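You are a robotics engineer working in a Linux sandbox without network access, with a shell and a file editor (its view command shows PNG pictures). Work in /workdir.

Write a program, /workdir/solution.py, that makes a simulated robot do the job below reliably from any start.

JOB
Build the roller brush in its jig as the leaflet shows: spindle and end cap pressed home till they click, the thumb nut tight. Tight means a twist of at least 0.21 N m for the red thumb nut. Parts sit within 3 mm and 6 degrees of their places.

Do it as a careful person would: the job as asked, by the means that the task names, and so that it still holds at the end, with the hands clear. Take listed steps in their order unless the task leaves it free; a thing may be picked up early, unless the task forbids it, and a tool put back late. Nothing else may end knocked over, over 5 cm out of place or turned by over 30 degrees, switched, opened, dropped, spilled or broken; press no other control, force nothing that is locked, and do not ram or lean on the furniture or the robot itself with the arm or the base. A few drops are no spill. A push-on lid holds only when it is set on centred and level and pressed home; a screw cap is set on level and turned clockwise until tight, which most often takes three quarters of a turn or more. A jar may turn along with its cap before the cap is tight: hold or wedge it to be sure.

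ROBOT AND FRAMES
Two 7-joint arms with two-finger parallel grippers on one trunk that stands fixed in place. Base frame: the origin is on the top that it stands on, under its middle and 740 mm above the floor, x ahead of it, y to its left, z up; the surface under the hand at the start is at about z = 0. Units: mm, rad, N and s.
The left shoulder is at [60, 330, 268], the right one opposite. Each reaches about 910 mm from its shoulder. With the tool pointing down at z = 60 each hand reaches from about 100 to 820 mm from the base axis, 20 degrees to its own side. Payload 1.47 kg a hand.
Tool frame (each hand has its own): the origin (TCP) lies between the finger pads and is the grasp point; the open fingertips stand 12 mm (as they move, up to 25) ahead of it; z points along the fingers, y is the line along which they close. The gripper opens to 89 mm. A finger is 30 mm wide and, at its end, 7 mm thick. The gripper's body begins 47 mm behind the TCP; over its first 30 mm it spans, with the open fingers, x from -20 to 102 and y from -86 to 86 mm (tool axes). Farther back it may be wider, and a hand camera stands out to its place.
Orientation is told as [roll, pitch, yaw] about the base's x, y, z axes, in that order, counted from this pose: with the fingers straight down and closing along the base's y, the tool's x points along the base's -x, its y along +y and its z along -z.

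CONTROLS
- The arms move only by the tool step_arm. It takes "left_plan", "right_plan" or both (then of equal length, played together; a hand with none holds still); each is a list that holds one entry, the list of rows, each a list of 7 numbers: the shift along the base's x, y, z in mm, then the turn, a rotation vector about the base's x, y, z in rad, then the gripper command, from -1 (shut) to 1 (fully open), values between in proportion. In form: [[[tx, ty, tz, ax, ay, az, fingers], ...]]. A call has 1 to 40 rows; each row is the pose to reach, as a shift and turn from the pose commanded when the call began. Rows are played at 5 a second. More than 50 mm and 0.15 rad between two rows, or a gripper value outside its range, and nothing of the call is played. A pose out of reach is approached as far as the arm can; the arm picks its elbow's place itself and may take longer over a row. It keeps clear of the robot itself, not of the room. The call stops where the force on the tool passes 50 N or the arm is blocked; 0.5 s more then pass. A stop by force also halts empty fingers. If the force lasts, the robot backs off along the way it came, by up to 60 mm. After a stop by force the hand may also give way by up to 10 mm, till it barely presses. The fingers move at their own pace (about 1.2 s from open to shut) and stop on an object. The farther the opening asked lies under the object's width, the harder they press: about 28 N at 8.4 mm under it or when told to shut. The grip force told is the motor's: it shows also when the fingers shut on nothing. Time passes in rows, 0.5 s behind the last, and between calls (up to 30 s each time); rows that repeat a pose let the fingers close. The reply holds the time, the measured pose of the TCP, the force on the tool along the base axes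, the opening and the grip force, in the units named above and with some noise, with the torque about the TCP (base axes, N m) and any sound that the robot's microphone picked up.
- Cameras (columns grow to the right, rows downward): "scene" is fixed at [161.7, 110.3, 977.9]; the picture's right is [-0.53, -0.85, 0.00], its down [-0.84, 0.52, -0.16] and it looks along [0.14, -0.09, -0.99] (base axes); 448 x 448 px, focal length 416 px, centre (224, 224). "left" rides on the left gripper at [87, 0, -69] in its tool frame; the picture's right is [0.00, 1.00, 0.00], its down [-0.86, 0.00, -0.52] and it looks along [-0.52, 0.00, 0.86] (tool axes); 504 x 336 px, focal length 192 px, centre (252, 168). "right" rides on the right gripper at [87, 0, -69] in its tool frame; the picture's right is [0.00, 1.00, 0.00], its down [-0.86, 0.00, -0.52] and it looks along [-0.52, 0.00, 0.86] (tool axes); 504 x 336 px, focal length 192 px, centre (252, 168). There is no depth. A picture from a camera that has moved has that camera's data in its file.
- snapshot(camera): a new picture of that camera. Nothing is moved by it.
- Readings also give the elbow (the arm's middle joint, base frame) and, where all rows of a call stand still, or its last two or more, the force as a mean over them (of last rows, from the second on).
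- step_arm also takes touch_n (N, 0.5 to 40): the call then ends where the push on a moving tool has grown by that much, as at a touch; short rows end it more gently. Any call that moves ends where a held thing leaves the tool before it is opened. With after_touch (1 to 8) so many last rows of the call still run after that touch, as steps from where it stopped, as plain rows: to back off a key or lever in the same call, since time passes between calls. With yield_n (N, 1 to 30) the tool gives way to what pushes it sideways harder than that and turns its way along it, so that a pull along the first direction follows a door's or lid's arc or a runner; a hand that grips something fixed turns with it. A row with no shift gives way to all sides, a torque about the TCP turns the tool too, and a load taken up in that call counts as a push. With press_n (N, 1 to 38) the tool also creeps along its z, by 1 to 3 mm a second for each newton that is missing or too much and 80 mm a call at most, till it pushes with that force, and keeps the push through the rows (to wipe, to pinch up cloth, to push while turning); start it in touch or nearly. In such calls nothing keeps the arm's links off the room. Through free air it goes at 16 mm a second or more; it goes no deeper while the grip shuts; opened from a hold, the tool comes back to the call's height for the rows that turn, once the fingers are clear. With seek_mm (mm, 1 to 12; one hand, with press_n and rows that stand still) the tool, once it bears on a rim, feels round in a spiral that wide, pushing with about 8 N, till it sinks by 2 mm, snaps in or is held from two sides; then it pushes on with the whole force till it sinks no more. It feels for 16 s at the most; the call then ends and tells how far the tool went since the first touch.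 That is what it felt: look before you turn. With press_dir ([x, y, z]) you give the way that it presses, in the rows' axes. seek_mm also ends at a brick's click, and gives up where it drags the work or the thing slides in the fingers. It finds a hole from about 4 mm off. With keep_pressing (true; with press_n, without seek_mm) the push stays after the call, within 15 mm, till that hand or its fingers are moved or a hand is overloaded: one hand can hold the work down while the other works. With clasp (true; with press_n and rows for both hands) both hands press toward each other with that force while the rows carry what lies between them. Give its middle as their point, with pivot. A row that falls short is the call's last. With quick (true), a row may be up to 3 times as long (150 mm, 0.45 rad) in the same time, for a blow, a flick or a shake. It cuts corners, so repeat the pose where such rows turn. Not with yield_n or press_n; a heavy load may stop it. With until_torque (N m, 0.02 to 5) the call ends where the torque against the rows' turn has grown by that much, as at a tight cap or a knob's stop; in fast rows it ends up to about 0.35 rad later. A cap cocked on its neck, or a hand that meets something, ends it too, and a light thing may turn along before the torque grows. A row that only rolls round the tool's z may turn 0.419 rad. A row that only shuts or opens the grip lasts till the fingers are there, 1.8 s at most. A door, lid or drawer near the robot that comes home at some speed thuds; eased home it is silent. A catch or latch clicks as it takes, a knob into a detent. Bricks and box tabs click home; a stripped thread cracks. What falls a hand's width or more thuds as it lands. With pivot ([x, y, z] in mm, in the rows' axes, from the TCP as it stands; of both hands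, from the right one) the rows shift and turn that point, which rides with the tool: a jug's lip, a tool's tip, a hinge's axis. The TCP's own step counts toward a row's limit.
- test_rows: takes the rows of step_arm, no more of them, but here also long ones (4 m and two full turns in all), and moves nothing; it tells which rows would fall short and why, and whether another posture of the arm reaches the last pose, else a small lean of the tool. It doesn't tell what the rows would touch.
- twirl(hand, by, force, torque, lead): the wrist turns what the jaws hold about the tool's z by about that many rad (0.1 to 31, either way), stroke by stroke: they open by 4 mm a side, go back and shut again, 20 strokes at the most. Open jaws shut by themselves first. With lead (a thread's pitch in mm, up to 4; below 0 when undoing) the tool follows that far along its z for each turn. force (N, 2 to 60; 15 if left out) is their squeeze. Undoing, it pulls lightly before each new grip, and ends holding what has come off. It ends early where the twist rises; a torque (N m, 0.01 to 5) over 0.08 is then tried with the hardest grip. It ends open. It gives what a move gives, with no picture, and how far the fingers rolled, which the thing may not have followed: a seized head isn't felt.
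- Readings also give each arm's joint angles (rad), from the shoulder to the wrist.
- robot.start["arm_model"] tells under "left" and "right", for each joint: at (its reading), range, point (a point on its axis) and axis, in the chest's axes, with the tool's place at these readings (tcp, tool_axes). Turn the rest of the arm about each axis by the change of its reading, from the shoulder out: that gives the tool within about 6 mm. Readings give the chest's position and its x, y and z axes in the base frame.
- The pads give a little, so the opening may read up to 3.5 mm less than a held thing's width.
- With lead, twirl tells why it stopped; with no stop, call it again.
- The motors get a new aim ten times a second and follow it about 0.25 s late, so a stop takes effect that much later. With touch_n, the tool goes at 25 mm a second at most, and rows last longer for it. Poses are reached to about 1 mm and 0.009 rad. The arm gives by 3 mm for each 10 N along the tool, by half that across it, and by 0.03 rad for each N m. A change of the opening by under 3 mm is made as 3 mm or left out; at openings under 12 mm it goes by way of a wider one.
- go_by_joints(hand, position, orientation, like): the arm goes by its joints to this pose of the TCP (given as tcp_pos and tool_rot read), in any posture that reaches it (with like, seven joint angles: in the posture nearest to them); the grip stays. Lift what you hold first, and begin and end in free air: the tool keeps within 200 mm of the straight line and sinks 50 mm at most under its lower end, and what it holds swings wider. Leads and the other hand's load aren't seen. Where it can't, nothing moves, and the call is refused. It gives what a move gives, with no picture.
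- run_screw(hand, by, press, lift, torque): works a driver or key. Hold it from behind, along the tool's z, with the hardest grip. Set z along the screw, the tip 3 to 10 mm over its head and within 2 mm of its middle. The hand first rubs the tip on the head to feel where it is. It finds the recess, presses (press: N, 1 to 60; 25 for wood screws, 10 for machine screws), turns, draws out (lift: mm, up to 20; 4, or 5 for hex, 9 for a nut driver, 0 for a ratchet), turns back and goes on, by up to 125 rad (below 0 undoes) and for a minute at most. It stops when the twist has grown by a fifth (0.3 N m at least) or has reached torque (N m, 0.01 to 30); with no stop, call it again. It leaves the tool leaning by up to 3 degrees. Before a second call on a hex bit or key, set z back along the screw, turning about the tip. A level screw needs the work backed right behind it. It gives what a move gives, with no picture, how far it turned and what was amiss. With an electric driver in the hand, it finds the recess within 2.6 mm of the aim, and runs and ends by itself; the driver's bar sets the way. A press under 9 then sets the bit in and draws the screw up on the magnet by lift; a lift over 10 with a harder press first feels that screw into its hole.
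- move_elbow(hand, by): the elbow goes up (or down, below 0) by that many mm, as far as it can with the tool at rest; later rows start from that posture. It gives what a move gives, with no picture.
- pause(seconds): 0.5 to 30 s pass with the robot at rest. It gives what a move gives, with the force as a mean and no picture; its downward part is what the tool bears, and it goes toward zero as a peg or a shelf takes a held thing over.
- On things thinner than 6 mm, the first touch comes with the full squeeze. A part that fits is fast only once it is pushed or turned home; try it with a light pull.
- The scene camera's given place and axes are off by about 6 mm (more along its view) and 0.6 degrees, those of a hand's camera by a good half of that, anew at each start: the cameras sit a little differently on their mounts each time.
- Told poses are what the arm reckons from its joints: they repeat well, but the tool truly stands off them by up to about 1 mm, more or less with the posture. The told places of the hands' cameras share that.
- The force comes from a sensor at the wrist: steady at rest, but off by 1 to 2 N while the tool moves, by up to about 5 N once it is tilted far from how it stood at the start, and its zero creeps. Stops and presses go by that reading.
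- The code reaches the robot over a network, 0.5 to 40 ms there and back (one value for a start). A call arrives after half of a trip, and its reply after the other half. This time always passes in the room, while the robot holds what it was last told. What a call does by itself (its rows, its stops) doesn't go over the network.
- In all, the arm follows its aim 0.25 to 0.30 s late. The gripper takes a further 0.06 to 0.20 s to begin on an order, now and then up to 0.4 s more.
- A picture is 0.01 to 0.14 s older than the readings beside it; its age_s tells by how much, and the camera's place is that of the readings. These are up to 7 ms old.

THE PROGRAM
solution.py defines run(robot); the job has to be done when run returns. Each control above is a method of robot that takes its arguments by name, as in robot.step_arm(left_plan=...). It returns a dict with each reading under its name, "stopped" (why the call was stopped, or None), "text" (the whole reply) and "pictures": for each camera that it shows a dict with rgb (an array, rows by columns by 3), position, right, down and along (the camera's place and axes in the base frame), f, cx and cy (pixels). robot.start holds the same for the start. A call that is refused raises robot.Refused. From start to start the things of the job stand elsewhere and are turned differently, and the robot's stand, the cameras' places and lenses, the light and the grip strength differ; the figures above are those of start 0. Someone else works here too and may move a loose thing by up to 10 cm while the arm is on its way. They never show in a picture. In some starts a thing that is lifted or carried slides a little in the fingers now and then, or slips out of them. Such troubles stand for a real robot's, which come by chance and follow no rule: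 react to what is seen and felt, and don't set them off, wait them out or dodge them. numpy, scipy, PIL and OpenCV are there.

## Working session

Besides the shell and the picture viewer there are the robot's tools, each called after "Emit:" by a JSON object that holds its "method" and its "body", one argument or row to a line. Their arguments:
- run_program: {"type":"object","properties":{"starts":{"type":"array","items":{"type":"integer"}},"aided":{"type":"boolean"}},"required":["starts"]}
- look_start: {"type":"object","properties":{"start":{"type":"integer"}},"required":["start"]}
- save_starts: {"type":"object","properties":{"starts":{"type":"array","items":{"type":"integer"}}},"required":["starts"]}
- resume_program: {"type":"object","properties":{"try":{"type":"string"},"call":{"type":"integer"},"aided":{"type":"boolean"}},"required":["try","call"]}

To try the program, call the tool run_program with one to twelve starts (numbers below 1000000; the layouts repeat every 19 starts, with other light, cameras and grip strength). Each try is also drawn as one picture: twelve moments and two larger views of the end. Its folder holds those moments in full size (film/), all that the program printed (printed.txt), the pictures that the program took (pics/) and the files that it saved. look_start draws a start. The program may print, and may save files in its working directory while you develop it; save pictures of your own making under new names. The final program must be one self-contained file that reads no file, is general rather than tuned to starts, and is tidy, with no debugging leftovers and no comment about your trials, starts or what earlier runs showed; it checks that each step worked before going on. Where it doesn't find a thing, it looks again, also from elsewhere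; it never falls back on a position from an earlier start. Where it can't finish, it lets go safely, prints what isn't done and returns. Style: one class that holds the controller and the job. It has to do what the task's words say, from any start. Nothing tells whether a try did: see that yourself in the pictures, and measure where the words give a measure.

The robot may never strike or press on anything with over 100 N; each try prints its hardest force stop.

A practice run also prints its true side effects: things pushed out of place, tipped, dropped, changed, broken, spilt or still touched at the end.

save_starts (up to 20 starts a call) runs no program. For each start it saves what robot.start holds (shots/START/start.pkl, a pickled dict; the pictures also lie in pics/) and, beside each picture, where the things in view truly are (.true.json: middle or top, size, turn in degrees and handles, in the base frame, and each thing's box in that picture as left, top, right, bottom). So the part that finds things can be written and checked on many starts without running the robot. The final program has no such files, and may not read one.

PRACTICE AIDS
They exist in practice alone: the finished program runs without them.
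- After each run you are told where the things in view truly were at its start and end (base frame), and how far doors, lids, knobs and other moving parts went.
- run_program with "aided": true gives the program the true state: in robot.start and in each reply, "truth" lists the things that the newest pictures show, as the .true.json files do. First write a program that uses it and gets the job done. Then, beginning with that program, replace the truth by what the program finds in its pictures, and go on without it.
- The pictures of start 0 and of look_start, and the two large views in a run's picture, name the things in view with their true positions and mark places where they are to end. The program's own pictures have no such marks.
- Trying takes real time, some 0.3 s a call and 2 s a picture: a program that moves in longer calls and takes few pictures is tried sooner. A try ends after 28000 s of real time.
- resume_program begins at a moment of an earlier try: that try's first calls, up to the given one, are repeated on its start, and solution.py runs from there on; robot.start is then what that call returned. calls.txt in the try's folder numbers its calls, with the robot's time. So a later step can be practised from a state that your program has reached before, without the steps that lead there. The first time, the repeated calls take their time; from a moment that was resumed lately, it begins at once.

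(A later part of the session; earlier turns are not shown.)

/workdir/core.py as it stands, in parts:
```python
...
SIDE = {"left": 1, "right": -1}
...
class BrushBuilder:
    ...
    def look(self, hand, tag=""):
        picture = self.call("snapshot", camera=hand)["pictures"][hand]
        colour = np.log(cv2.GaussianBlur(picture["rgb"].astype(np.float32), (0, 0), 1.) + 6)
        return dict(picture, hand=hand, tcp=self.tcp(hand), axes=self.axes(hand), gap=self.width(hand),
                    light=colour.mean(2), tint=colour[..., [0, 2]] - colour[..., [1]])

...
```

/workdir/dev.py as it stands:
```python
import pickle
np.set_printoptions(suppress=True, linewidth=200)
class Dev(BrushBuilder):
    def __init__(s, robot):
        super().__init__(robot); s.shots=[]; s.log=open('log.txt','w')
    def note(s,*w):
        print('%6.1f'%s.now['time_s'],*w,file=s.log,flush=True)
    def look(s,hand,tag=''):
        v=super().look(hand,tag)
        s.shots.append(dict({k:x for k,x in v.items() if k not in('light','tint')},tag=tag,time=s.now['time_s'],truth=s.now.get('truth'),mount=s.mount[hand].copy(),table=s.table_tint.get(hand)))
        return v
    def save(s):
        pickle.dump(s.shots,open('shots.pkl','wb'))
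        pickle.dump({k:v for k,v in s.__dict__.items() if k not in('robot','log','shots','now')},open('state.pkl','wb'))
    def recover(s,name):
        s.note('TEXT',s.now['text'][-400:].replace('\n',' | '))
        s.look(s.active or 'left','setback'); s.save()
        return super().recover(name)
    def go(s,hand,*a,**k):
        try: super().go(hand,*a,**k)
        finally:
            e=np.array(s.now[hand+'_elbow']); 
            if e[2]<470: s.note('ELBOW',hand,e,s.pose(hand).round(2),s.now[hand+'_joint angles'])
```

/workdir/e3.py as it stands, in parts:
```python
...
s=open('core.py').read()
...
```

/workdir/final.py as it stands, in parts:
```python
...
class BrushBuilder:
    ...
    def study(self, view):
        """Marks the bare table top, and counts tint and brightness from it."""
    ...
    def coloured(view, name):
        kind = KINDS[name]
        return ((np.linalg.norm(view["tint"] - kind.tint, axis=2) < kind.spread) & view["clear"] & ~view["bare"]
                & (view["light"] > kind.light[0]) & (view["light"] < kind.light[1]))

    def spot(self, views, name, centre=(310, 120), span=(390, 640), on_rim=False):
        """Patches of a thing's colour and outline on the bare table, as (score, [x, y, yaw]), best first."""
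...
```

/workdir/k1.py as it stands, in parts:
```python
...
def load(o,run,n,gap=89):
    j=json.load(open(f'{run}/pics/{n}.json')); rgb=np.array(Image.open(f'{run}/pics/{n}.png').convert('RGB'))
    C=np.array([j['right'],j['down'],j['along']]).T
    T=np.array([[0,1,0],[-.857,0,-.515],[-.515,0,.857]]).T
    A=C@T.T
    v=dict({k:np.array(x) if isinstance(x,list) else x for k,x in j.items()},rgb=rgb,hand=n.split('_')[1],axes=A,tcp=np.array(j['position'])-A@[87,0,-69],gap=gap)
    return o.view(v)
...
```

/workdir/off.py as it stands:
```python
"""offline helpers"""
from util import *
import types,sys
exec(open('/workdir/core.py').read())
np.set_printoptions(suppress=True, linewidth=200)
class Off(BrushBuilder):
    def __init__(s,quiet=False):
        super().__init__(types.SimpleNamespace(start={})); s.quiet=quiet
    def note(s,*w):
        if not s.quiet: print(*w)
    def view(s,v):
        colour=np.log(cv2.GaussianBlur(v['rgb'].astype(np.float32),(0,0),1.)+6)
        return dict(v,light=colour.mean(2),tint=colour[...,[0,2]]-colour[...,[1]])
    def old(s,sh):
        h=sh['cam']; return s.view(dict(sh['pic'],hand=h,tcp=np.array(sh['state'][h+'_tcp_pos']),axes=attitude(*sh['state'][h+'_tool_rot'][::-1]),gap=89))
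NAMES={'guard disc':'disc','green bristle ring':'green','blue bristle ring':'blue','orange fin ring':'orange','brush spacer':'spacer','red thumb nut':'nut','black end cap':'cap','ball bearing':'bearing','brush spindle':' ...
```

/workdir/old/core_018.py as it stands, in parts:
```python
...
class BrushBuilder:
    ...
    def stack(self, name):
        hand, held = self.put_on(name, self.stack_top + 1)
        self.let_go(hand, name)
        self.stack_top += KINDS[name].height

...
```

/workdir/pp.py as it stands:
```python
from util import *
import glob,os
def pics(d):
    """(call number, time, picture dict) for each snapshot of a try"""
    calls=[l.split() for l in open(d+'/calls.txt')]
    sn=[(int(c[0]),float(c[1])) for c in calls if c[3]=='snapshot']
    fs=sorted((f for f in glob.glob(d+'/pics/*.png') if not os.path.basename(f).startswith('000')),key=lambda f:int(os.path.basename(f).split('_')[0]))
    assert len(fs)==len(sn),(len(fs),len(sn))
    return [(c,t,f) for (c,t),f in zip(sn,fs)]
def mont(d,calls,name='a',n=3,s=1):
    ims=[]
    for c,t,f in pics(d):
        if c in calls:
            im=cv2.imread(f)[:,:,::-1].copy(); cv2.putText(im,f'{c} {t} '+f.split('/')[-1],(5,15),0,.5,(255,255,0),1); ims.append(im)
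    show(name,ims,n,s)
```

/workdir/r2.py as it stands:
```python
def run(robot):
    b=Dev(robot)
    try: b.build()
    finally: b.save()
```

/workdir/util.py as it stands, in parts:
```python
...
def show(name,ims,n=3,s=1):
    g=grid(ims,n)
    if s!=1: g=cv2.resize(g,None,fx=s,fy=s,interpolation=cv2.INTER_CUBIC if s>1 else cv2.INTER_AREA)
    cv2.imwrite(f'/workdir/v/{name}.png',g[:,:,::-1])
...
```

```bash
cd /workdir && cat core.py dev.py r2.py > solution.py && sed -n 66,84p runs/056_start204/calls.txt | tr '\n' ';'; echo; sed -n 420,440p runs/056_start204/calls.txt | tr '\n' ';'; python3 - <<'E'
from pp import *
P=pics('runs/056_start204')
print([(c,t) for c,t,f in P if 60<c<90 or 410<c<445])
mont('runs/056_start204',[c for c,t,f in P if 66<c<84 or 415<c<439],n=3)
E
```

```text
66 103.3 s step_arm;67 110.7 s step_arm;68 112.1 s step_arm;69 113.4 s step_arm;70 114.8 s step_arm;71 116.2 s step_arm;72 117.5 s step_arm;73 118.9 s step_arm;74 120.3 s step_arm;75 121.6 s step_arm;76 124.1 s step_arm;77 125.5 s step_arm;78 125.5 s test_rows;79 126.7 s step_arm;80 126.7 s test_rows;81 130.0 s step_arm;82 130.9 s go_by_joints;83 132.5 s step_arm;84 134.1 s step_arm;
420 657.0 s step_arm;421 657.0 s snapshot;422 658.0 s step_arm;423 659.8 s step_arm;424 661.1 s step_arm;425 661.2 s test_rows;426 664.8 s step_arm;427 666.2 s step_arm;428 667.2 s step_arm;429 667.3 s test_rows;430 671.0 s step_arm;431 673.3 s step_arm;432 674.5 s step_arm;433 675.8 s step_arm;434 675.9 s test_rows;435 677.2 s step_arm;436 677.3 s test_rows;437 680.1 s step_arm;438 682.0 s move_elbow;439 682.8 s go_by_joints;440 684.4 s step_arm;[(85, 134.1), (87, 136.5), (89, 138.7), (413, 645.4), (418, 651.1), (421, 657.0), (442, 686.0), (444, 687.8)]
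```

Emit:
{"method": "run_program", "body": {
  "starts": [204,202]
}}

```text
start 204: the program ran to its end; ended at 821 s after 420 calls; force stops 0; side effects: none; picture: runs/058_start204/film.png
truly, at the start (base frame, mm): guard disc middle [143.0, 619.0, 4.0], turned -66.0 degrees; green bristle ring middle [174.0, 439.0, 10.0], turned -109.0 degrees; brush spacer middle [136.0, 143.0, 5.0], turned -64.0 degrees; blue bristle ring middle [385.0, 421.0, 10.0], turned 134.0 degrees; brush spacer middle [476.0, 274.0, 5.0], turned 102.0 degrees; orange fin ring middle [270.0, 496.0, 10.0], turned 81.0 degrees; brush spacer middle [231.0, 206.0, 5.0], turned 20.0 degrees; blue bristle ring middle [481.0, 382.0, 10.0], turned -69.0 degrees; brush spacer middle [493.0, 210.0, 5.0], turned 106.0 degrees; green bristle ring middle [551.0, 604.0, 10.0], turned -111.0 degrees; guard disc middle [429.0, 577.0, 4.0], turned 109.0 degrees; ball bearing middle [361.0, 108.0, 40.0], turned -103.0 degrees; brush spindle middle [348.0, 50.0, 112.0], turned -103.0 degrees; red thumb nut middle [182.0, 212.0, 6.0], turned -2.0 degrees; black end cap middle [261.0, 342.0, 10.0], turned 24.0 degrees; dip tube middle [465.0, -50.0, 71.0], turned -90.0 degrees
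truly, at the end (base frame, mm): guard disc middle [360.0, 310.0, 187.0], turned -66.0 degrees; green bristle ring middle [360.0, 310.0, 53.0], turned -90.0 degrees; brush spacer middle [360.0, 310.0, 158.0], turned -10.0 degrees; blue bristle ring middle [360.0, 310.0, 83.0], turned 151.0 degrees; brush spacer middle [360.0, 310.0, 68.0], turned 97.0 degrees; orange fin ring middle [360.0, 310.0, 113.0], turned 90.0 degrees; brush spacer middle [360.0, 310.0, 128.0], turned 154.0 degrees; blue bristle ring middle [360.0, 310.0, 143.0], turned -151.0 degrees; green bristle ring middle [360.0, 310.0, 173.0], turned -90.0 degrees; guard disc middle [360.0, 310.0, 39.0], turned 117.0 degrees; red thumb nut middle [360.0, 310.0, 197.0], turned 1.0 degrees; black end cap middle [360.0, 310.0, 215.0], turned 31.0 degrees; peg board middle [410.0, -595.0, 26.0], turned -90.0 degrees; sprayer leaflet middle [669.0, -350.0, 133.0], turned -90.0 degrees; roller brush leaflet middle [652.0, 318.0, 133.0], turned -93.0 degrees
The brush is built.

start 202: the program ran to its end; ended at 778 s after 389 calls; force stops 0; side effects: none; picture: runs/058_start202/film.png
truly, at the start (base frame, mm): guard disc middle [520.0, 240.0, 4.0], turned -173.0 degrees; green bristle ring middle [442.0, 132.0, 10.0], turned -48.0 degrees; brush spacer middle [288.0, -205.0, 5.0], turned -36.0 degrees; blue bristle ring middle [296.0, 56.0, 10.0], turned 4.0 degrees; brush spacer middle [146.0, -268.0, 5.0], turned -175.0 degrees; orange fin ring middle [246.0, 195.0, 10.0], turned 170.0 degrees; brush spacer middle [163.0, -17.0, 5.0], turned -148.0 degrees; blue bristle ring middle [251.0, -38.0, 10.0], turned 105.0 degrees; brush spacer middle [347.0, -232.0, 5.0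], turned -65.0 degrees; green bristle ring middle [479.0, -65.0, 10.0], turned -1.0 degrees; guard disc middle [470.0, 33.0, 4.0], turned 59.0 degrees; ball bearing middle [470.0, -155.0, 40.0], turned -90.0 degrees; brush spindle middle [470.0, -215.0, 112.0], turned -90.0 degrees; red thumb nut middle [195.0, -194.0, 6.0], turned 26.0 degrees; black end cap middle [187.0, 52.0, 10.0], turned 99.0 degrees; dip tube middle [408.0, -350.0, 71.0], turned -90.0 degrees
truly, at the end (base frame, mm): guard disc middle [360.0, 11.0, 187.0], turned -180.0 degrees; green bristle ring middle [360.0, 10.0, 173.0], turned -31.0 degrees; brush spacer middle [360.0, 10.0, 98.0], turned -29.0 degrees; blue bristle ring middle [360.0, 11.0, 83.0], turned 29.0 degrees; brush spacer middle [360.0, 10.0, 158.0], turned -142.0 degrees; orange fin ring middle [360.0, 10.0, 113.0], turned 149.0 degrees; brush spacer middle [360.0, 10.0, 68.0], turned 144.0 degrees; blue bristle ring middle [360.0, 10.0, 143.0], turned 88.0 degrees; brush spacer middle [360.0, 10.0, 128.0], turned -64.0 degrees; green bristle ring middle [360.0, 10.0, 53.0], turned -30.0 degrees; guard disc middle [360.0, 10.0, 39.0], turned 64.0 degrees; ball bearing middle [360.0, 10.0, 206.0], turned -105.0 degrees; brush spindle middle [360.0, 10.0, 114.0], turned -91.0 degrees; red thumb nut middle [360.0, 10.0, 197.0], turned -14.0 degrees; black end cap middle [360.0, 10.0, 215.0], turned 99.0 degrees; dip tube middle [408.0, -350.0, 71.0], turned -90.0 degrees
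The brush is built.
```

```bash
cd /workdir && sed -n 48,83p runs/056_start204/calls.txt | tr '\n' ';'; cat > q2.py <<'E'
def run(robot):
    b=Dev(robot)
    print(b.now['text'])
    for h in SIDE: b.look(h)
    t=b.now['truth']; t=t['things'] if isinstance(t,dict) else t
    print([(x['name'],x['centre'],x['yaw'],x.get('tilt')) for x in t if 'spindle' in x['name'] or 'block' in x['name']])
E
cat core.py dev.py q2.py > solution.py; grep -v -E " (aim|test|fit|map) " runs/058_start204/log.txt | head -60 | cut -c1-200
```

```text
48 70.8 s test_rows;49 74.4 s step_arm;50 74.4 s snapshot;51 75.2 s step_arm;52 77.6 s step_arm;53 77.7 s snapshot;54 79.2 s step_arm;55 80.4 s step_arm;56 83.2 s step_arm;57 90.7 s step_arm;58 92.0 s step_arm;59 93.4 s step_arm;60 94.8 s step_arm;61 96.2 s step_arm;62 97.5 s step_arm;63 98.9 s step_arm;64 99.4 s step_arm;65 100.4 s step_arm;66 103.3 s step_arm;67 110.7 s step_arm;68 112.1 s step_arm;69 113.4 s step_arm;70 114.8 s step_arm;71 116.2 s step_arm;72 117.5 s step_arm;73 118.9 s step_arm;74 120.3 s step_arm;75 121.6 s step_arm;76 124.1 s step_arm;77 125.5 s step_arm;78 125.5 s test_rows;79 126.7 s step_arm;80 126.7 s test_rows;81 130.0 s step_arm;82 130.9 s go_by_joints;83 132.5 s step_arm;  19.0 fingers left [ 5.2  0.2 -3.   0.   0.   0. ]
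  30.3 fingers right [-3.6  4.8  7.4  0.   0.   0. ]
  30.3 spots green [(0.94, [175.0, 438.0]), (0.53, [550.0, 605.0])]
  30.3 spots blue [(0.94, [385.0, 420.0]), (0.93, [482.0, 380.0])]
  30.3 spots orange [(0.91, [270.0, 492.0])]
  30.3 spots nut [(0.78, [182.0, 210.0]), (0.33, [265.0, -62.0]), (0.31, [238.0, -65.0])]
  30.3 spots disc [(0.95, [430.0, 578.0]), (0.95, [142.0, 618.0]), (0.56, [572.0, 138.0]), (0.45, [595.0, -295.0]), (0.43, [575.0, 285.0])]
  30.3 spots cap [(0.94, [262.0, 340.0]), (0.46, [232.0, 195.0]), (0.43, [402.0, 758.0]), (0.42, [488.0, 198.0]), (0.4, [138.0, 132.0])]
  30.3 spots spacer [(0.95, [232.0, 205.0]), (0.95, [495.0, 210.0]), (0.94, [478.0, 272.0]), (0.93, [135.0, 142.0]), (0.5, [460.0, -238.0])]
  68.9 calibrated left [359.399 309.743   0.519] [ 5.0912  0.2361 -3.4683 -0.0039  0.0041  0.0002] [ 0.  -0.5 -0.4 -0.2  0.2 -0.1  1.   0.3  0.2 -0.1 -0.3  0.2 -0.2  0.2 -0.3  0.  -0.1  0.  -0.3 -0.5 
  68.9 spots green [(0.95, [172.0, 438.0]), (0.52, [550.0, 605.0])]
  68.9 spots blue [(0.95, [385.0, 420.0]), (0.94, [480.0, 380.0])]
  68.9 spots orange [(0.91, [268.0, 495.0])]
  68.9 spots nut [(0.77, [182.0, 210.0]), (0.33, [265.0, -62.0]), (0.31, [238.0, -65.0])]
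  68.9 spots disc [(0.95, [428.0, 578.0]), (0.95, [140.0, 620.0]), (0.56, [568.0, 140.0]), (0.45, [595.0, -295.0]), (0.44, [568.0, 220.0])]
  68.9 spots cap [(0.95, [260.0, 340.0]), (0.46, [232.0, 195.0]), (0.42, [488.0, 198.0]), (0.42, [398.0, 758.0]), (0.4, [138.0, 132.0])]
  68.9 spots spacer [(0.95, [230.0, 205.0]), (0.95, [492.0, 208.0]), (0.95, [475.0, 272.0]), (0.94, [135.0, 142.0]), (0.5, [460.0, -238.0])]
  68.9 plan left [347.66  47.38 178.1    0.87   0.  ] turn 1.6 room 33.9 cost -3.8
  82.1 gripped spindle 11.9 [ -0.63   0.09 172.  ] [347.2   49.3  178.     0.87  -0.  ]
  94.4 stopped stopped in row 35 (left hand): the force on the tool changed by as much as was asked; the commanded  [359.7 308.9 181.2] [-0.4, 0.3, 0.3] [-0.01, 0.01, 0.0]
  94.4 foot [359.7 308.9 181.2] 11.9
  95.7 press 8 [-0.1  0. ] [359.8 308.7 181.1] [-1.6  0.6  7.7] False
  97.1 press 14 [-0.3  0.3] [360.9 309.4 181.1] [-2.5 -0.2 13.2] False
  98.5 press 20 [-1.6 -0.5] [360.6 308.9 181. ] [-2.7  0.4 19.7] False
  99.8 press 25 [-1.3  0.1] [360.1 309.  180.4] [-1.8  1.1 23.2] False
 101.2 press 30 [-0.7  0.1] [359.3 309.2 173.1] [-2.5  1.  20.4] True
 102.7 unloaded [359.3 309.1 173.1] [2.  1.  4.4] True
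 104.5 released spindle [359.3 309.2 173.2] []
 104.5 plan left [427.5  577.5   24.1    1.77   0.  ] turn 1.2 room 38.6 cost -4.0
 108.2 spots disc [(0.95, [428.0, 578.0])]
 112.4 gripped disc 53.1 [-0.86  0.83 25.2 ] [429.8  575.2   25.2    1.76   0.  ]
 116.0 inspect disc -0.5 53.1
 121.8 lowered disc [359.6 309.5 156.9] 155.8 [ 2.  -2.4  1. ]
 123.0 released disc [359.2 309.6 181.4] ['heard: thud']
 124.5 shows disc 35 1.0
 124.5 plan left [172.53 435.55  30.69   1.59   0.45] turn 0.8 room 21.2 cost 5.1
 127.7 spots green [(0.96, [172.0, 438.0])]
 131.9 gripped green 52.8 [-15.16  -0.31  26.56] [173.   435.9   30.5    1.59   0.44]
 131.9 plan left [211.02 538.34  30.69   2.12   0.45] turn 1.2 room 16.9 cost 4.9
 131.9 aside [210. 540.   0.]
 138.4 stopped stopped in row 1 (left hand): the force on the tool changed by as much as was asked; the commanded p [211.  537.8  30.9] [-0.5, 0.5, 0.7] [-0.09, 0.02, -0.01]
 139.6 released green [211.  537.8  30.9] []
 140.8 plan left [210.   540.    26.4    2.12   0.  ] turn 1.2 room 25.6 cost -4.0
 144.1 spots green [(0.96, [208.0, 540.0])]
 148.4 gripped green 52.8 [-0.27  0.3  25.9 ] [209.5  539.9   25.9    2.12   0.  ]
 152.2 inspect green 0.0 52.8
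 156.7 lowered green [359.7 309.5 155.3] 155.1 [ 0.1  0.5 -0.4]
 157.9 released green [359.9 309.2 181.1] ['heard: thud']
 159.5 shows green 43 0.9
 159.5 plan left [357.64 303.86  82.25   1.28  -0.82] turn 1.4 room 8.0 cost 12.1
 167.1 in [-0.1  0.3 -0.1] [ 0.2  0.6 -0.4]
 168.5 grip 52.8 [0.4 0.4 0.4] [-0.04, 0.0, 0.0] [357.6   303.9    82.3     1.279  -0.817]
 172.1 stopped stopped in row 12 (left hand): the torque grew by the amount asked; the commanded pose is now the me [358.7 303.6  82.7] [-0.5, 0.4, -0.2] [-0.02, 0.01, -0.06]
 172.1 end 7.8 [-0.5  0.4 -0.2] [-0.02, 0.01, -0.06] 52.8
 176.7 stopped stopped in row 21 (left hand): the torque grew by the amount asked; the commanded pose is now the me [357.1 304.1  82.4] [0.6, 0.1, -0.2] [-0.03, 0.0, 0.08]
 176.7 end -7.3 [ 0.6  0.1 -0.2] [-0.03, 0.0, 0.08] 52.8
 178.1 middle 0.2 [ 0.3  0.5 -0.1] [-0.02, 0.01, 0.01]
 181.2 plan left [475.   272.5   26.9    1.03   0.  ] turn 1.2 room 9.8 cost -3.2
 185.2 spots spacer [(0.94, [475.0, 275.0])]
 189.3 gripped spacer 29.0 [-0.06 -0.37 26.7 ] [474.2  273.3   26.7    1.04   0.  ]
```

Emit:
{"method": "resume_program", "body": {
  "try": "056_start204",
  "call": 74,
  "aided": true
}}

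```text
start 204: the program ran to its end; ended at 120 s after 2 calls; force stops 1, the hardest at 50 N; side effects: rb spindle is still touched; picture: runs/059_start204/film.png
truly, at the start (base frame, mm): guard disc middle [143.0, 619.0, 4.0], turned -66.0 degrees; green bristle ring middle [174.0, 439.0, 10.0], turned -109.0 degrees; brush spacer middle [136.0, 143.0, 5.0], turned -64.0 degrees; blue bristle ring middle [385.0, 421.0, 10.0], turned 134.0 degrees; brush spacer middle [476.0, 274.0, 5.0], turned 102.0 degrees; orange fin ring middle [270.0, 496.0, 10.0], turned 81.0 degrees; brush spacer middle [231.0, 206.0, 5.0], turned 20.0 degrees; blue bristle ring middle [481.0, 382.0, 10.0], turned -69.0 degrees; brush spacer middle [493.0, 210.0, 5.0], turned 106.0 degrees; green bristle ring middle [551.0, 604.0, 10.0], turned -111.0 degrees; guard disc middle [429.0, 577.0, 4.0], turned 109.0 degrees; ball bearing middle [361.0, 108.0, 40.0], turned -103.0 degrees; brush spindle middle [348.0, 50.0, 112.0], turned -103.0 degrees; red thumb nut middle [182.0, 212.0, 6.0], turned -2.0 degrees; black end cap middle [261.0, 342.0, 10.0], turned 24.0 degrees; dip tube middle [465.0, -50.0, 71.0], turned -90.0 degrees
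truly, at the end (base frame, mm): guard disc middle [143.0, 619.0, 4.0], turned -66.0 degrees; green bristle ring middle [174.0, 439.0, 10.0], turned -109.0 degrees; brush spacer middle [136.0, 143.0, 5.0], turned -64.0 degrees; blue bristle ring middle [385.0, 421.0, 10.0], turned 134.0 degrees; brush spacer middle [476.0, 274.0, 5.0], turned 102.0 degrees; orange fin ring middle [270.0, 496.0, 10.0], turned 81.0 degrees; brush spacer middle [231.0, 206.0, 5.0], turned 20.0 degrees; blue bristle ring middle [481.0, 382.0, 10.0], turned -69.0 degrees; brush spacer middle [493.0, 210.0, 5.0], turned 106.0 degrees; green bristle ring middle [551.0, 604.0, 10.0], turned -111.0 degrees; guard disc middle [429.0, 577.0, 4.0], turned 109.0 degrees; ball bearing middle [361.0, 108.0, 39.0], turned -103.0 degrees; brush spindle middle [348.0, 49.0, 112.0], turned -100.0 degrees; red thumb nut middle [182.0, 212.0, 6.0], turned -2.0 degrees; black end cap middle [261.0, 342.0, 10.0], turned 24.0 degrees; dip tube middle [408.0, -50.0, 71.0], turned -90.0 degrees
time_s: 120.3
left_tcp_pos: [347.6, 49.4, 170.9]
left_tool_rot: [-0.016, -0.005, 0.866]
left_ft_force: [-2.3, -0.3, 36.6]
left_mean force: [-2.4, -0.26, 36.19]
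left_still pressing with: 38
left_torque: [0.32, 0.35, 0.01]
left_grip_width: 11.9
left_grasp_force: 27.7
left_joint angles: [0.291, -0.183, 0.473, 2.395, 0.099, 0.899, -1.581]
left_elbow: [46.0, 309.2, 564.9]
right_tcp_pos: [330.3, -499.7, 339.9]
right_tool_rot: [0.006, 0.002, -1.201]
right_ft_force: [-0.3, -0.1, 0.0]
right_mean force: [-0.29, -0.01, 0.0]
right_torque: [0.02, -0.04, -0.01]
right_grip_width: 88.8
right_grasp_force: 0.1
right_joint angles: [-0.199, -0.567, -0.267, 2.217, -0.138, 1.473, -2.353]
right_elbow: [-55.1, -321.0, 541.9]
left joints allow a turn about the tool's z of: [1.396, -5.411]
chest position: [-0.2, -0.0, 267.9]
chest axes: [[1.0, 0.0, 0.0004], [0.0, 1.0, 0.0001], [-0.0004, -0.0001, 1.0]]
stops so far: 1, the hardest at 50 N
[('brush spindle', [348.0, 49.0, 112.0], -100.0, 0)]
```

Emit:
{"method": "resume_program", "body": {
  "try": "056_start204",
  "call": 63,
  "aided": true
}}

```text
start 204: the program ran to its end; ended at 100 s after 2 calls; force stops 0; side effects: rb spindle is still touched; picture: runs/060_start204/film.png
truly, at the start (base frame, mm): guard disc middle [143.0, 619.0, 4.0], turned -66.0 degrees; green bristle ring middle [174.0, 439.0, 10.0], turned -109.0 degrees; brush spacer middle [136.0, 143.0, 5.0], turned -64.0 degrees; blue bristle ring middle [385.0, 421.0, 10.0], turned 134.0 degrees; brush spacer middle [476.0, 274.0, 5.0], turned 102.0 degrees; orange fin ring middle [270.0, 496.0, 10.0], turned 81.0 degrees; brush spacer middle [231.0, 206.0, 5.0], turned 20.0 degrees; blue bristle ring middle [481.0, 382.0, 10.0], turned -69.0 degrees; brush spacer middle [493.0, 210.0, 5.0], turned 106.0 degrees; green bristle ring middle [551.0, 604.0, 10.0], turned -111.0 degrees; guard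 disc middle [429.0, 577.0, 4.0], turned 109.0 degrees; ball bearing middle [361.0, 108.0, 40.0], turned -103.0 degrees; brush spindle middle [348.0, 50.0, 112.0], turned -103.0 degrees; red thumb nut middle [182.0, 212.0, 6.0], turned -2.0 degrees; black end cap middle [261.0, 342.0, 10.0], turned 24.0 degrees; dip tube middle [465.0, -50.0, 71.0], turned -90.0 degrees
truly, at the end (base frame, mm): guard disc middle [143.0, 619.0, 4.0], turned -66.0 degrees; green bristle ring middle [174.0, 439.0, 10.0], turned -109.0 degrees; brush spacer middle [136.0, 143.0, 5.0], turned -64.0 degrees; blue bristle ring middle [385.0, 421.0, 10.0], turned 134.0 degrees; brush spacer middle [476.0, 274.0, 5.0], turned 102.0 degrees; orange fin ring middle [270.0, 496.0, 10.0], turned 81.0 degrees; brush spacer middle [231.0, 206.0, 5.0], turned 20.0 degrees; blue bristle ring middle [481.0, 382.0, 10.0], turned -69.0 degrees; brush spacer middle [493.0, 210.0, 5.0], turned 106.0 degrees; green bristle ring middle [551.0, 604.0, 10.0], turned -111.0 degrees; guard disc middle [429.0, 577.0, 4.0], turned 109.0 degrees; brush spindle middle [360.0, 310.0, 114.0], turned -90.0 degrees; red thumb nut middle [182.0, 212.0, 6.0], turned -2.0 degrees; black end cap middle [261.0, 342.0, 10.0], turned 24.0 degrees; spindle block middle [353.0, 74.0, 21.0], turned -103.0 degrees; roller brush leaflet middle [652.0, 318.0, 133.0], turned -93.0 degrees
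time_s: 98.9
left_tcp_pos: [359.4, 309.8, 172.9]
left_tool_rot: [-0.012, -0.008, 1.047]
left_ft_force: [1.2, -0.7, 25.0]
left_mean force: [-4.97, 2.43, 31.73]
left_still pressing with: 35
left_torque: [-0.04, -0.46, -0.2]
left_grip_width: 11.9
left_grasp_force: 27.7
left_joint angles: [0.038, -0.543, 0.03, 2.707, 0.016, 0.963, -2.039]
left_elbow: [-46.0, 333.2, 545.9]
right_tcp_pos: [330.2, -499.8, 339.8]
right_tool_rot: [0.006, 0.002, -1.201]
right_ft_force: [-1.0, 0.1, 0.1]
right_mean force: [-0.07, 0.08, 0.02]
right_torque: [0.02, -0.11, -0.01]
right_grip_width: 88.8
right_grasp_force: 0.1
right_joint angles: [-0.199, -0.567, -0.267, 2.217, -0.138, 1.473, -2.353]
right_elbow: [-55.1, -321.0, 541.9]
left joints allow a turn about the tool's z of: [1.92, -5.934]
chest position: [-0.2, -0.0, 267.9]
chest axes: [[1.0, 0.0, 0.0006], [0.0, 1.0, -0.0001], [-0.0006, 0.0001, 1.0]]
heard: snap
[('brush spindle', [360.0, 310.0, 114.0], -90.0, 0), ('spindle block', [353.0, 74.0, 21.0], -103.0, 0)]
```

Emit:
{"method": "resume_program", "body": {
  "try": "056_start204",
  "call": 64,
  "aided": true
}}

```text
start 204: the program ran to its end; ended at 100 s after 2 calls; force stops 1, the hardest at 50 N; side effects: rb spindle is still touched; picture: runs/061_start204/film.png
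truly, at the start (base frame, mm): guard disc middle [143.0, 619.0, 4.0], turned -66.0 degrees; green bristle ring middle [174.0, 439.0, 10.0], turned -109.0 degrees; brush spacer middle [136.0, 143.0, 5.0], turned -64.0 degrees; blue bristle ring middle [385.0, 421.0, 10.0], turned 134.0 degrees; brush spacer middle [476.0, 274.0, 5.0], turned 102.0 degrees; orange fin ring middle [270.0, 496.0, 10.0], turned 81.0 degrees; brush spacer middle [231.0, 206.0, 5.0], turned 20.0 degrees; blue bristle ring middle [481.0, 382.0, 10.0], turned -69.0 degrees; brush spacer middle [493.0, 210.0, 5.0], turned 106.0 degrees; green bristle ring middle [551.0, 604.0, 10.0], turned -111.0 degrees; guard disc middle [429.0, 577.0, 4.0], turned 109.0 degrees; ball bearing middle [361.0, 108.0, 40.0], turned -103.0 degrees; brush spindle middle [348.0, 50.0, 112.0], turned -103.0 degrees; red thumb nut middle [182.0, 212.0, 6.0], turned -2.0 degrees; black end cap middle [261.0, 342.0, 10.0], turned 24.0 degrees; dip tube middle [465.0, -50.0, 71.0], turned -90.0 degrees
truly, at the end (base frame, mm): guard disc middle [143.0, 619.0, 4.0], turned -66.0 degrees; green bristle ring middle [174.0, 439.0, 10.0], turned -109.0 degrees; brush spacer middle [136.0, 143.0, 5.0], turned -64.0 degrees; blue bristle ring middle [385.0, 421.0, 10.0], turned 134.0 degrees; brush spacer middle [476.0, 274.0, 5.0], turned 102.0 degrees; orange fin ring middle [270.0, 496.0, 10.0], turned 81.0 degrees; brush spacer middle [231.0, 206.0, 5.0], turned 20.0 degrees; blue bristle ring middle [481.0, 382.0, 10.0], turned -69.0 degrees; brush spacer middle [493.0, 210.0, 5.0], turned 106.0 degrees; green bristle ring middle [551.0, 604.0, 10.0], turned -111.0 degrees; guard disc middle [429.0, 577.0,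 4.0], turned 109.0 degrees; brush spindle middle [360.0, 310.0, 114.0], turned -90.0 degrees; red thumb nut middle [182.0, 212.0, 6.0], turned -2.0 degrees; black end cap middle [261.0, 342.0, 10.0], turned 24.0 degrees; spindle block middle [353.0, 74.0, 21.0], turned -103.0 degrees; roller brush leaflet middle [652.0, 318.0, 133.0], turned -93.0 degrees
time_s: 99.4
left_tcp_pos: [359.7, 309.7, 173.2]
left_tool_rot: [-0.005, -0.007, 1.047]
left_ft_force: [-2.2, 0.9, 2.3]
left_torque: [0.05, 0.01, 0.0]
left_grip_width: 11.9
left_grasp_force: 27.4
left_joint angles: [0.04, -0.538, 0.028, 2.7, 0.014, 0.97, -2.037]
left_elbow: [-45.0, 332.9, 546.9]
right_tcp_pos: [330.4, -499.7, 339.6]
right_tool_rot: [0.005, 0.002, -1.201]
right_ft_force: [-0.2, -0.2, -0.3]
right_torque: [0.03, -0.04, -0.01]
right_grip_width: 88.8
right_grasp_force: 0.0
right_joint angles: [-0.199, -0.567, -0.267, 2.217, -0.138, 1.473, -2.353]
right_elbow: [-55.1, -321.1, 542.0]
left joints allow a turn about the tool's z of: [1.92, -6.109]
chest position: [-0.1, -0.0, 267.9]
chest axes: [[1.0, 0.0, -0.0001], [0.0, 1.0, 0.0001], [0.0001, -0.0001, 1.0]]
stops so far: 1, the hardest at 50 N
stopped in row 1 (left hand): the force on the tool passed its limit at 50 N (the readings are from after the stop); the commanded pose is now the measured one
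[('brush spindle', [360.0, 310.0, 114.0], -90.0, 0), ('spindle block', [353.0, 74.0, 21.0], -103.0, 0)]
```

Emit:
{"method": "resume_program", "body": {
  "try": "056_start204",
  "call": 431,
  "aided": true
}}

```text
start 204: the program ran to its end; ended at 673 s after 2 calls; force stops 2, the hardest at 52 N; side effects: rb nut is still touched; picture: runs/062_start204/film.png
truly, at the start (base frame, mm): guard disc middle [143.0, 619.0, 4.0], turned -66.0 degrees; green bristle ring middle [174.0, 439.0, 10.0], turned -109.0 degrees; brush spacer middle [136.0, 143.0, 5.0], turned -64.0 degrees; blue bristle ring middle [385.0, 421.0, 10.0], turned 134.0 degrees; brush spacer middle [476.0, 274.0, 5.0], turned 102.0 degrees; orange fin ring middle [270.0, 496.0, 10.0], turned 81.0 degrees; brush spacer middle [231.0, 206.0, 5.0], turned 20.0 degrees; blue bristle ring middle [481.0, 382.0, 10.0], turned -69.0 degrees; brush spacer middle [493.0, 210.0, 5.0], turned 106.0 degrees; green bristle ring middle [551.0, 604.0, 10.0], turned -111.0 degrees; guard disc middle [429.0, 577.0, 4.0], turned 109.0 degrees; ball bearing middle [361.0, 108.0, 40.0], turned -103.0 degrees; brush spindle middle [348.0, 50.0, 112.0], turned -103.0 degrees; red thumb nut middle [182.0, 212.0, 6.0], turned -2.0 degrees; black end cap middle [261.0, 342.0, 10.0], turned 24.0 degrees; dip tube middle [465.0, -50.0, 71.0], turned -90.0 degrees
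truly, at the end (base frame, mm): guard disc middle [360.0, 310.0, 186.0], turned -65.0 degrees; green bristle ring middle [360.0, 310.0, 53.0], turned -90.0 degrees; brush spacer middle [360.0, 310.0, 157.0], turned -10.0 degrees; blue bristle ring middle [360.0, 310.0, 83.0], turned 149.0 degrees; brush spacer middle [360.0, 310.0, 68.0], turned 108.0 degrees; orange fin ring middle [360.0, 310.0, 113.0], turned 90.0 degrees; brush spacer middle [360.0, 310.0, 98.0], turned 45.0 degrees; blue bristle ring middle [360.0, 310.0, 142.0], turned -150.0 degrees; green bristle ring middle [360.0, 310.0, 172.0], turned -90.0 degrees; guard disc middle [360.0, 310.0, 39.0], turned 117.0 degrees; red thumb nut middle [292.0, 200.0, 6.0], turned -16.0 degrees; black end cap middle [261.0, 342.0, 10.0], turned 24.0 degrees; spindle block middle [354.0, 74.0, 21.0], turned -103.0 degrees; tube stand middle [465.0, -50.0, 61.0], turned -90.0 degrees; small red funnel middle [255.0, -105.0, 34.0], turned -90.0 degrees; funnel block middle [255.0, -105.0, 16.0], turned -90.0 degrees
time_s: 673.3
left_tcp_pos: [290.9, 199.6, 32.0]
left_tool_rot: [0.0, 0.452, -0.035]
left_ft_force: [0.0, 0.0, 0.2]
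left_torque: [0.0, 0.03, 0.02]
left_grip_width: 27.1
left_grasp_force: 27.5
left_joint angles: [1.967, -1.265, -1.635, 2.517, -1.005, 1.438, -1.955]
left_elbow: [217.0, 567.9, 352.9]
right_tcp_pos: [330.1, -499.6, 339.7]
right_tool_rot: [0.0, -0.002, -1.201]
right_ft_force: [0.1, 0.1, -0.1]
right_torque: [-0.01, 0.0, 0.0]
right_grip_width: 88.8
right_grasp_force: 0.0
right_joint angles: [-0.031, -0.597, -0.379, 2.213, -0.211, 1.492, -2.274]
right_elbow: [-65.1, -345.1, 538.0]
left joints allow a turn about the tool's z of: [1.222, -5.934]
chest position: [-0.1, -0.0, 267.9]
chest axes: [[1.0, 0.0, 0.0], [0.0, 1.0, 0.0], [0.0, 0.0, 1.0]]
hardest press of base, trunk or arm so far: 53 N
stops so far: 4, the hardest at 52 N
stopped in row 1 (left hand): the force on the tool changed by as much as was asked; the commanded pose now lies on the row's line, as far along as the tool got
[('brush spindle', [360.0, 310.0, 114.0], -90.0, 0), ('spindle block', [354.0, 74.0, 21.0], -103.0, 0)]
```

Emit:
{"method": "resume_program", "body": {
  "try": "056_start202",
  "call": 430,
  "aided": true
}}

```text
start 202: the program ran to its end; ended at 856 s after 2 calls; force stops 1, the hardest at 50 N; side effects: none; picture: runs/063_start202/film.png
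truly, at the start (base frame, mm): guard disc middle [520.0, 240.0, 4.0], turned -173.0 degrees; green bristle ring middle [442.0, 132.0, 10.0], turned -48.0 degrees; brush spacer middle [288.0, -205.0, 5.0], turned -36.0 degrees; blue bristle ring middle [296.0, 56.0, 10.0], turned 4.0 degrees; brush spacer middle [146.0, -268.0, 5.0], turned -175.0 degrees; orange fin ring middle [246.0, 195.0, 10.0], turned 170.0 degrees; brush spacer middle [163.0, -17.0, 5.0], turned -148.0 degrees; blue bristle ring middle [251.0, -38.0, 10.0], turned 105.0 degrees; brush spacer middle [347.0, -232.0, 5.0], turned -65.0 degrees; green bristle ring middle [479.0, -65.0, 10.0], turned -1.0 degrees; guard disc middle [470.0, 33.0, 4.0], turned 59.0 degrees; ball bearing middle [470.0, -155.0, 40.0], turned -90.0 degrees; brush spindle middle [470.0, -215.0, 112.0], turned -90.0 degrees; red thumb nut middle [195.0, -194.0, 6.0], turned 26.0 degrees; black end cap middle [187.0, 52.0, 10.0], turned 99.0 degrees; dip tube middle [408.0, -350.0, 71.0], turned -90.0 degrees
truly, at the end (base frame, mm): guard disc middle [360.0, 10.0, 187.0], turned -175.0 degrees; green bristle ring middle [360.0, 10.0, 173.0], turned -32.0 degrees; brush spacer middle [360.0, 10.0, 98.0], turned -29.0 degrees; blue bristle ring middle [360.0, 10.0, 83.0], turned 29.0 degrees; brush spacer middle [360.0, 10.0, 158.0], turned -148.0 degrees; orange fin ring middle [360.0, 10.0, 113.0], turned 149.0 degrees; brush spacer middle [360.0, 10.0, 68.0], turned 168.0 degrees; blue bristle ring middle [360.0, 10.0, 143.0], turned 88.0 degrees; brush spacer middle [360.0, 11.0, 128.0], turned -63.0 degrees; green bristle ring middle [360.0, 10.0, 53.0], turned -31.0 degrees; guard disc middle [360.0, 10.0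, 39.0], turned 60.0 degrees; ball bearing middle [483.0, -117.0, 4.0], turned -113.0 degrees; brush spindle middle [360.0, 10.0, 114.0], turned -91.0 degrees; red thumb nut middle [360.0, 10.0, 197.0], turned -12.0 degrees; black end cap middle [187.0, 52.0, 10.0], turned 99.0 degrees; dip tube middle [417.0, -341.0, 71.0], turned -88.0 degrees
time_s: 856.0
left_tcp_pos: [330.0, 500.1, 340.1]
left_tool_rot: [-0.002, -0.001, 1.197]
left_ft_force: [0.3, -0.1, -0.3]
left_torque: [0.03, 0.06, -0.01]
left_grip_width: 88.8
left_grasp_force: 0.1
left_joint angles: [0.379, -0.735, -0.63, 2.196, -0.407, 1.574, -2.063]
left_elbow: [-81.9, 420.0, 514.0]
right_tcp_pos: [399.7, -333.5, 148.4]
right_tool_rot: [0.005, 0.824, 2.773]
right_ft_force: [-3.3, 2.5, 6.1]
right_torque: [-0.14, 0.0, -0.09]
right_grip_width: 37.6
right_grasp_force: 2.1
right_joint angles: [0.291, -0.642, -0.333, 3.018, -1.784, 0.435, 1.925]
right_elbow: [-65.0, -386.2, 532.1]
right joints allow a turn about the tool's z of: [1.222, -6.283]
chest position: [0.0, 0.0, 268.0]
chest axes: [[1.0, 0.0, 0.0001], [0.0, 1.0, -0.0001], [-0.0001, 0.0001, 1.0]]
stops so far: 1, the hardest at 50 N
stopped in row 31 (right hand): the force on the tool passed its limit at 50 N (the readings are from after the stop); the commanded pose is now the measured one
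[('brush spindle', [360.0, 10.0, 114.0], -91.0, 0)]
```

```bash
cd /workdir; for d in runs/052_*; do echo $d; cat $d/printed.txt | cut -c1-400; done; grep -E "stopped" runs/052_start3/log.txt | cut -c1-220 | head -20; grep -h ELBOW runs/058_start204/log.txt | head -20 | cut -c1-170; cat t8.py
```

```text
runs/052_start13
spacer the right arm stopped: stopped in row 1 (right hand): the held thing left the tool; the commanded pose is now the measured one
could not green
could not blue
could not orange
could not disc
could not nut
could not cap
[]
runs/052_start3
stood spacer [218.  25.   0.]
could not green
could not blue
could not orange
disc the right arm fell short
could not nut
stood cap [282.  80.   0.]
[('brush spacer', [225.0, 26.0, 15.0], -3.0, 90)]
runs/052_start6
could not spacer
stood green [319.  -2.   0.]
stood blue [334. 243.   0.]
could not orange
could not disc
could not nut
could not cap
[('green bristle ring', [321.0, -3.0, 27.0], -25.0, 90), ('blue bristle ring', [336.0, 241.0, 27.0], -40.0, 90)]
runs/052_start7
could not spacer
could not green
could not blue
stood orange [395. 182.   0.]
could not disc
could not nut
could not cap
[]
 124.5 stopped stopped in row 1 (right hand): the force on the tool changed by as much as was asked; the commanded  [218.6   1.2  28.3] [0.1, -0.7, 1.1] [-0.01, 0.0, 0.02]
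 153.6 stopped stopped in row 1 (left hand): the force on the tool changed by as much as was asked; the commanded p [283.3 102.3  28.1] [-0.8, 0.8, 1.4] [0.03, -0.09, 0.09]
 770.5 ELBOW left [-84.8 526.  438.8] [271.6 410.2  94.7   1.4   0.8] [0.719, -0.948, -1.571, 2.601, -0.377, 1.272, -2.018]
 771.5 ELBOW left [-74.  539.  433.1] [265.6 369.   52.9   1.4   0.8] [0.789, -0.949, -1.703, 2.721, -0.466, 1.096, -1.983]
 778.8 ELBOW left [-57.  562.  413.9] [311.7  452.9   56.1    1.52   0.8 ] [0.904, -1.012, -1.789, 2.449, -0.449, 1.173, -1.97]
 783.4 ELBOW left [-59.  556.9 420. ] [314.   494.5   95.1    1.51   0.8 ] [0.883, -1.002, -1.712, 2.313, -0.386, 1.333, -2.0]
def run(robot):
    b=Dev(robot); b.__dict__.update(STATE); b.dropped={'green','blue','spacer'}
    try:
        b.survey(); b.park(b.active); print(b.loose)
    finally: b.save(); print(''.join(l for l in open('log.txt') if 'tip over' in l or 'swept' in l))
```

```bash
cd /workdir && cat > q3.py <<'E'
from off import *
from pp import *
import json
def views_of(d,calls,b):
    out=[]
    for c,t,f in pics(d):
        if c in calls:
            j=json.load(open(f[:-4]+'.json')); p={k:np.array(v) if isinstance(v,list) else v for k,v in j.items()}
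            p['rgb']=cv2.imread(f)[:,:,::-1].copy(); h='left' if 'left' in f else 'right'
            y=p['right']; z=.86*p['along']-.52*p['down']; z/=np.linalg.norm(z); x=np.cross(y,z); ax=np.stack([x,y,z],1)
            out.append(b.view(dict(p,hand=h,axes=ax,tcp=p['position']-ax@[87,0,-69],gap=89)))
    return out
def restore(d,st):
    b=Off(); s=pickle.load(open(st+'/state.pkl','rb'))
    for k in('mount','table_tint','jig','socket','block'): setattr(b,k,s[k])
    return b
if __name__=='__main__':
    b=restore('','runs/058_start202'); b.todo=['bearing','cap']
    V=[b.study(v) for v in views_of('runs/056_start202',range(365,383),b)]
    print(len(V),b.block)
    print([(round(s,2),p.round()) for s,p in b.spot(V,'bearing')[:8]])
    print([(round(s,2),p.round(1)) for s,p in b.spot(V,'block')[:8]])
    C=[b.study(dict(v,gap=36)) for v in views_of('runs/056_start202',(349,385,409),b)]
    for v in C: print([(round(s,2),p.round()) for s,p in b.spot([v],'bearing',(470,-150),(130,130))[:8]])
    ims=[]
    for v in V[5:8]+C:
        ims.append(v['rgb']); m=v['rgb'].copy(); m[b.coloured(v,'bearing')]=(255,0,255); m[v['bare']]=(0,120,0); ims.append(m)
    show('a',ims,4,.75)
E
python3 q3.py
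```

```text
8 [ 472.         -192.            4.71238898]
[(0.89, array([188.,  52.,   0.])), (0.79, array([ 482., -120.,    0.])), (0.68, array([112., 342.,   0.])), (0.63, array([360.,  62.,   0.])), (0.62, array([360., -42.,   0.])), (0.55, array([330.,  35.,   0.])), (0.51, array([ 88., 280.,   0.])), (0.51, array([565., 130.,   0.]))]
[(0.67, array([ 472. , -192. ,    1.6])), (0.31, array([ 248. , -424. ,    1.4])), (0.31, array([ 436., -352.,    0.]))]
[(0.69, array([ 540., -225.,    0.])), (0.63, array([360., -40.,   0.])), (0.41, array([390., -22.,   0.])), (0.41, array([ 550., -122.,    0.])), (0.3, array([ 548., -170.,    0.]))]
[(0.86, array([ 482., -118.,    0.])), (0.59, array([372., -22.,   0.])), (0.35, array([ 550., -132.,    0.]))]
[(0.86, array([ 482., -118.,    0.])), (0.63, array([370., -22.,   0.])), (0.37, array([ 550., -138.,    0.])), (0.33, array([ 535., -222.,    0.]))]
```

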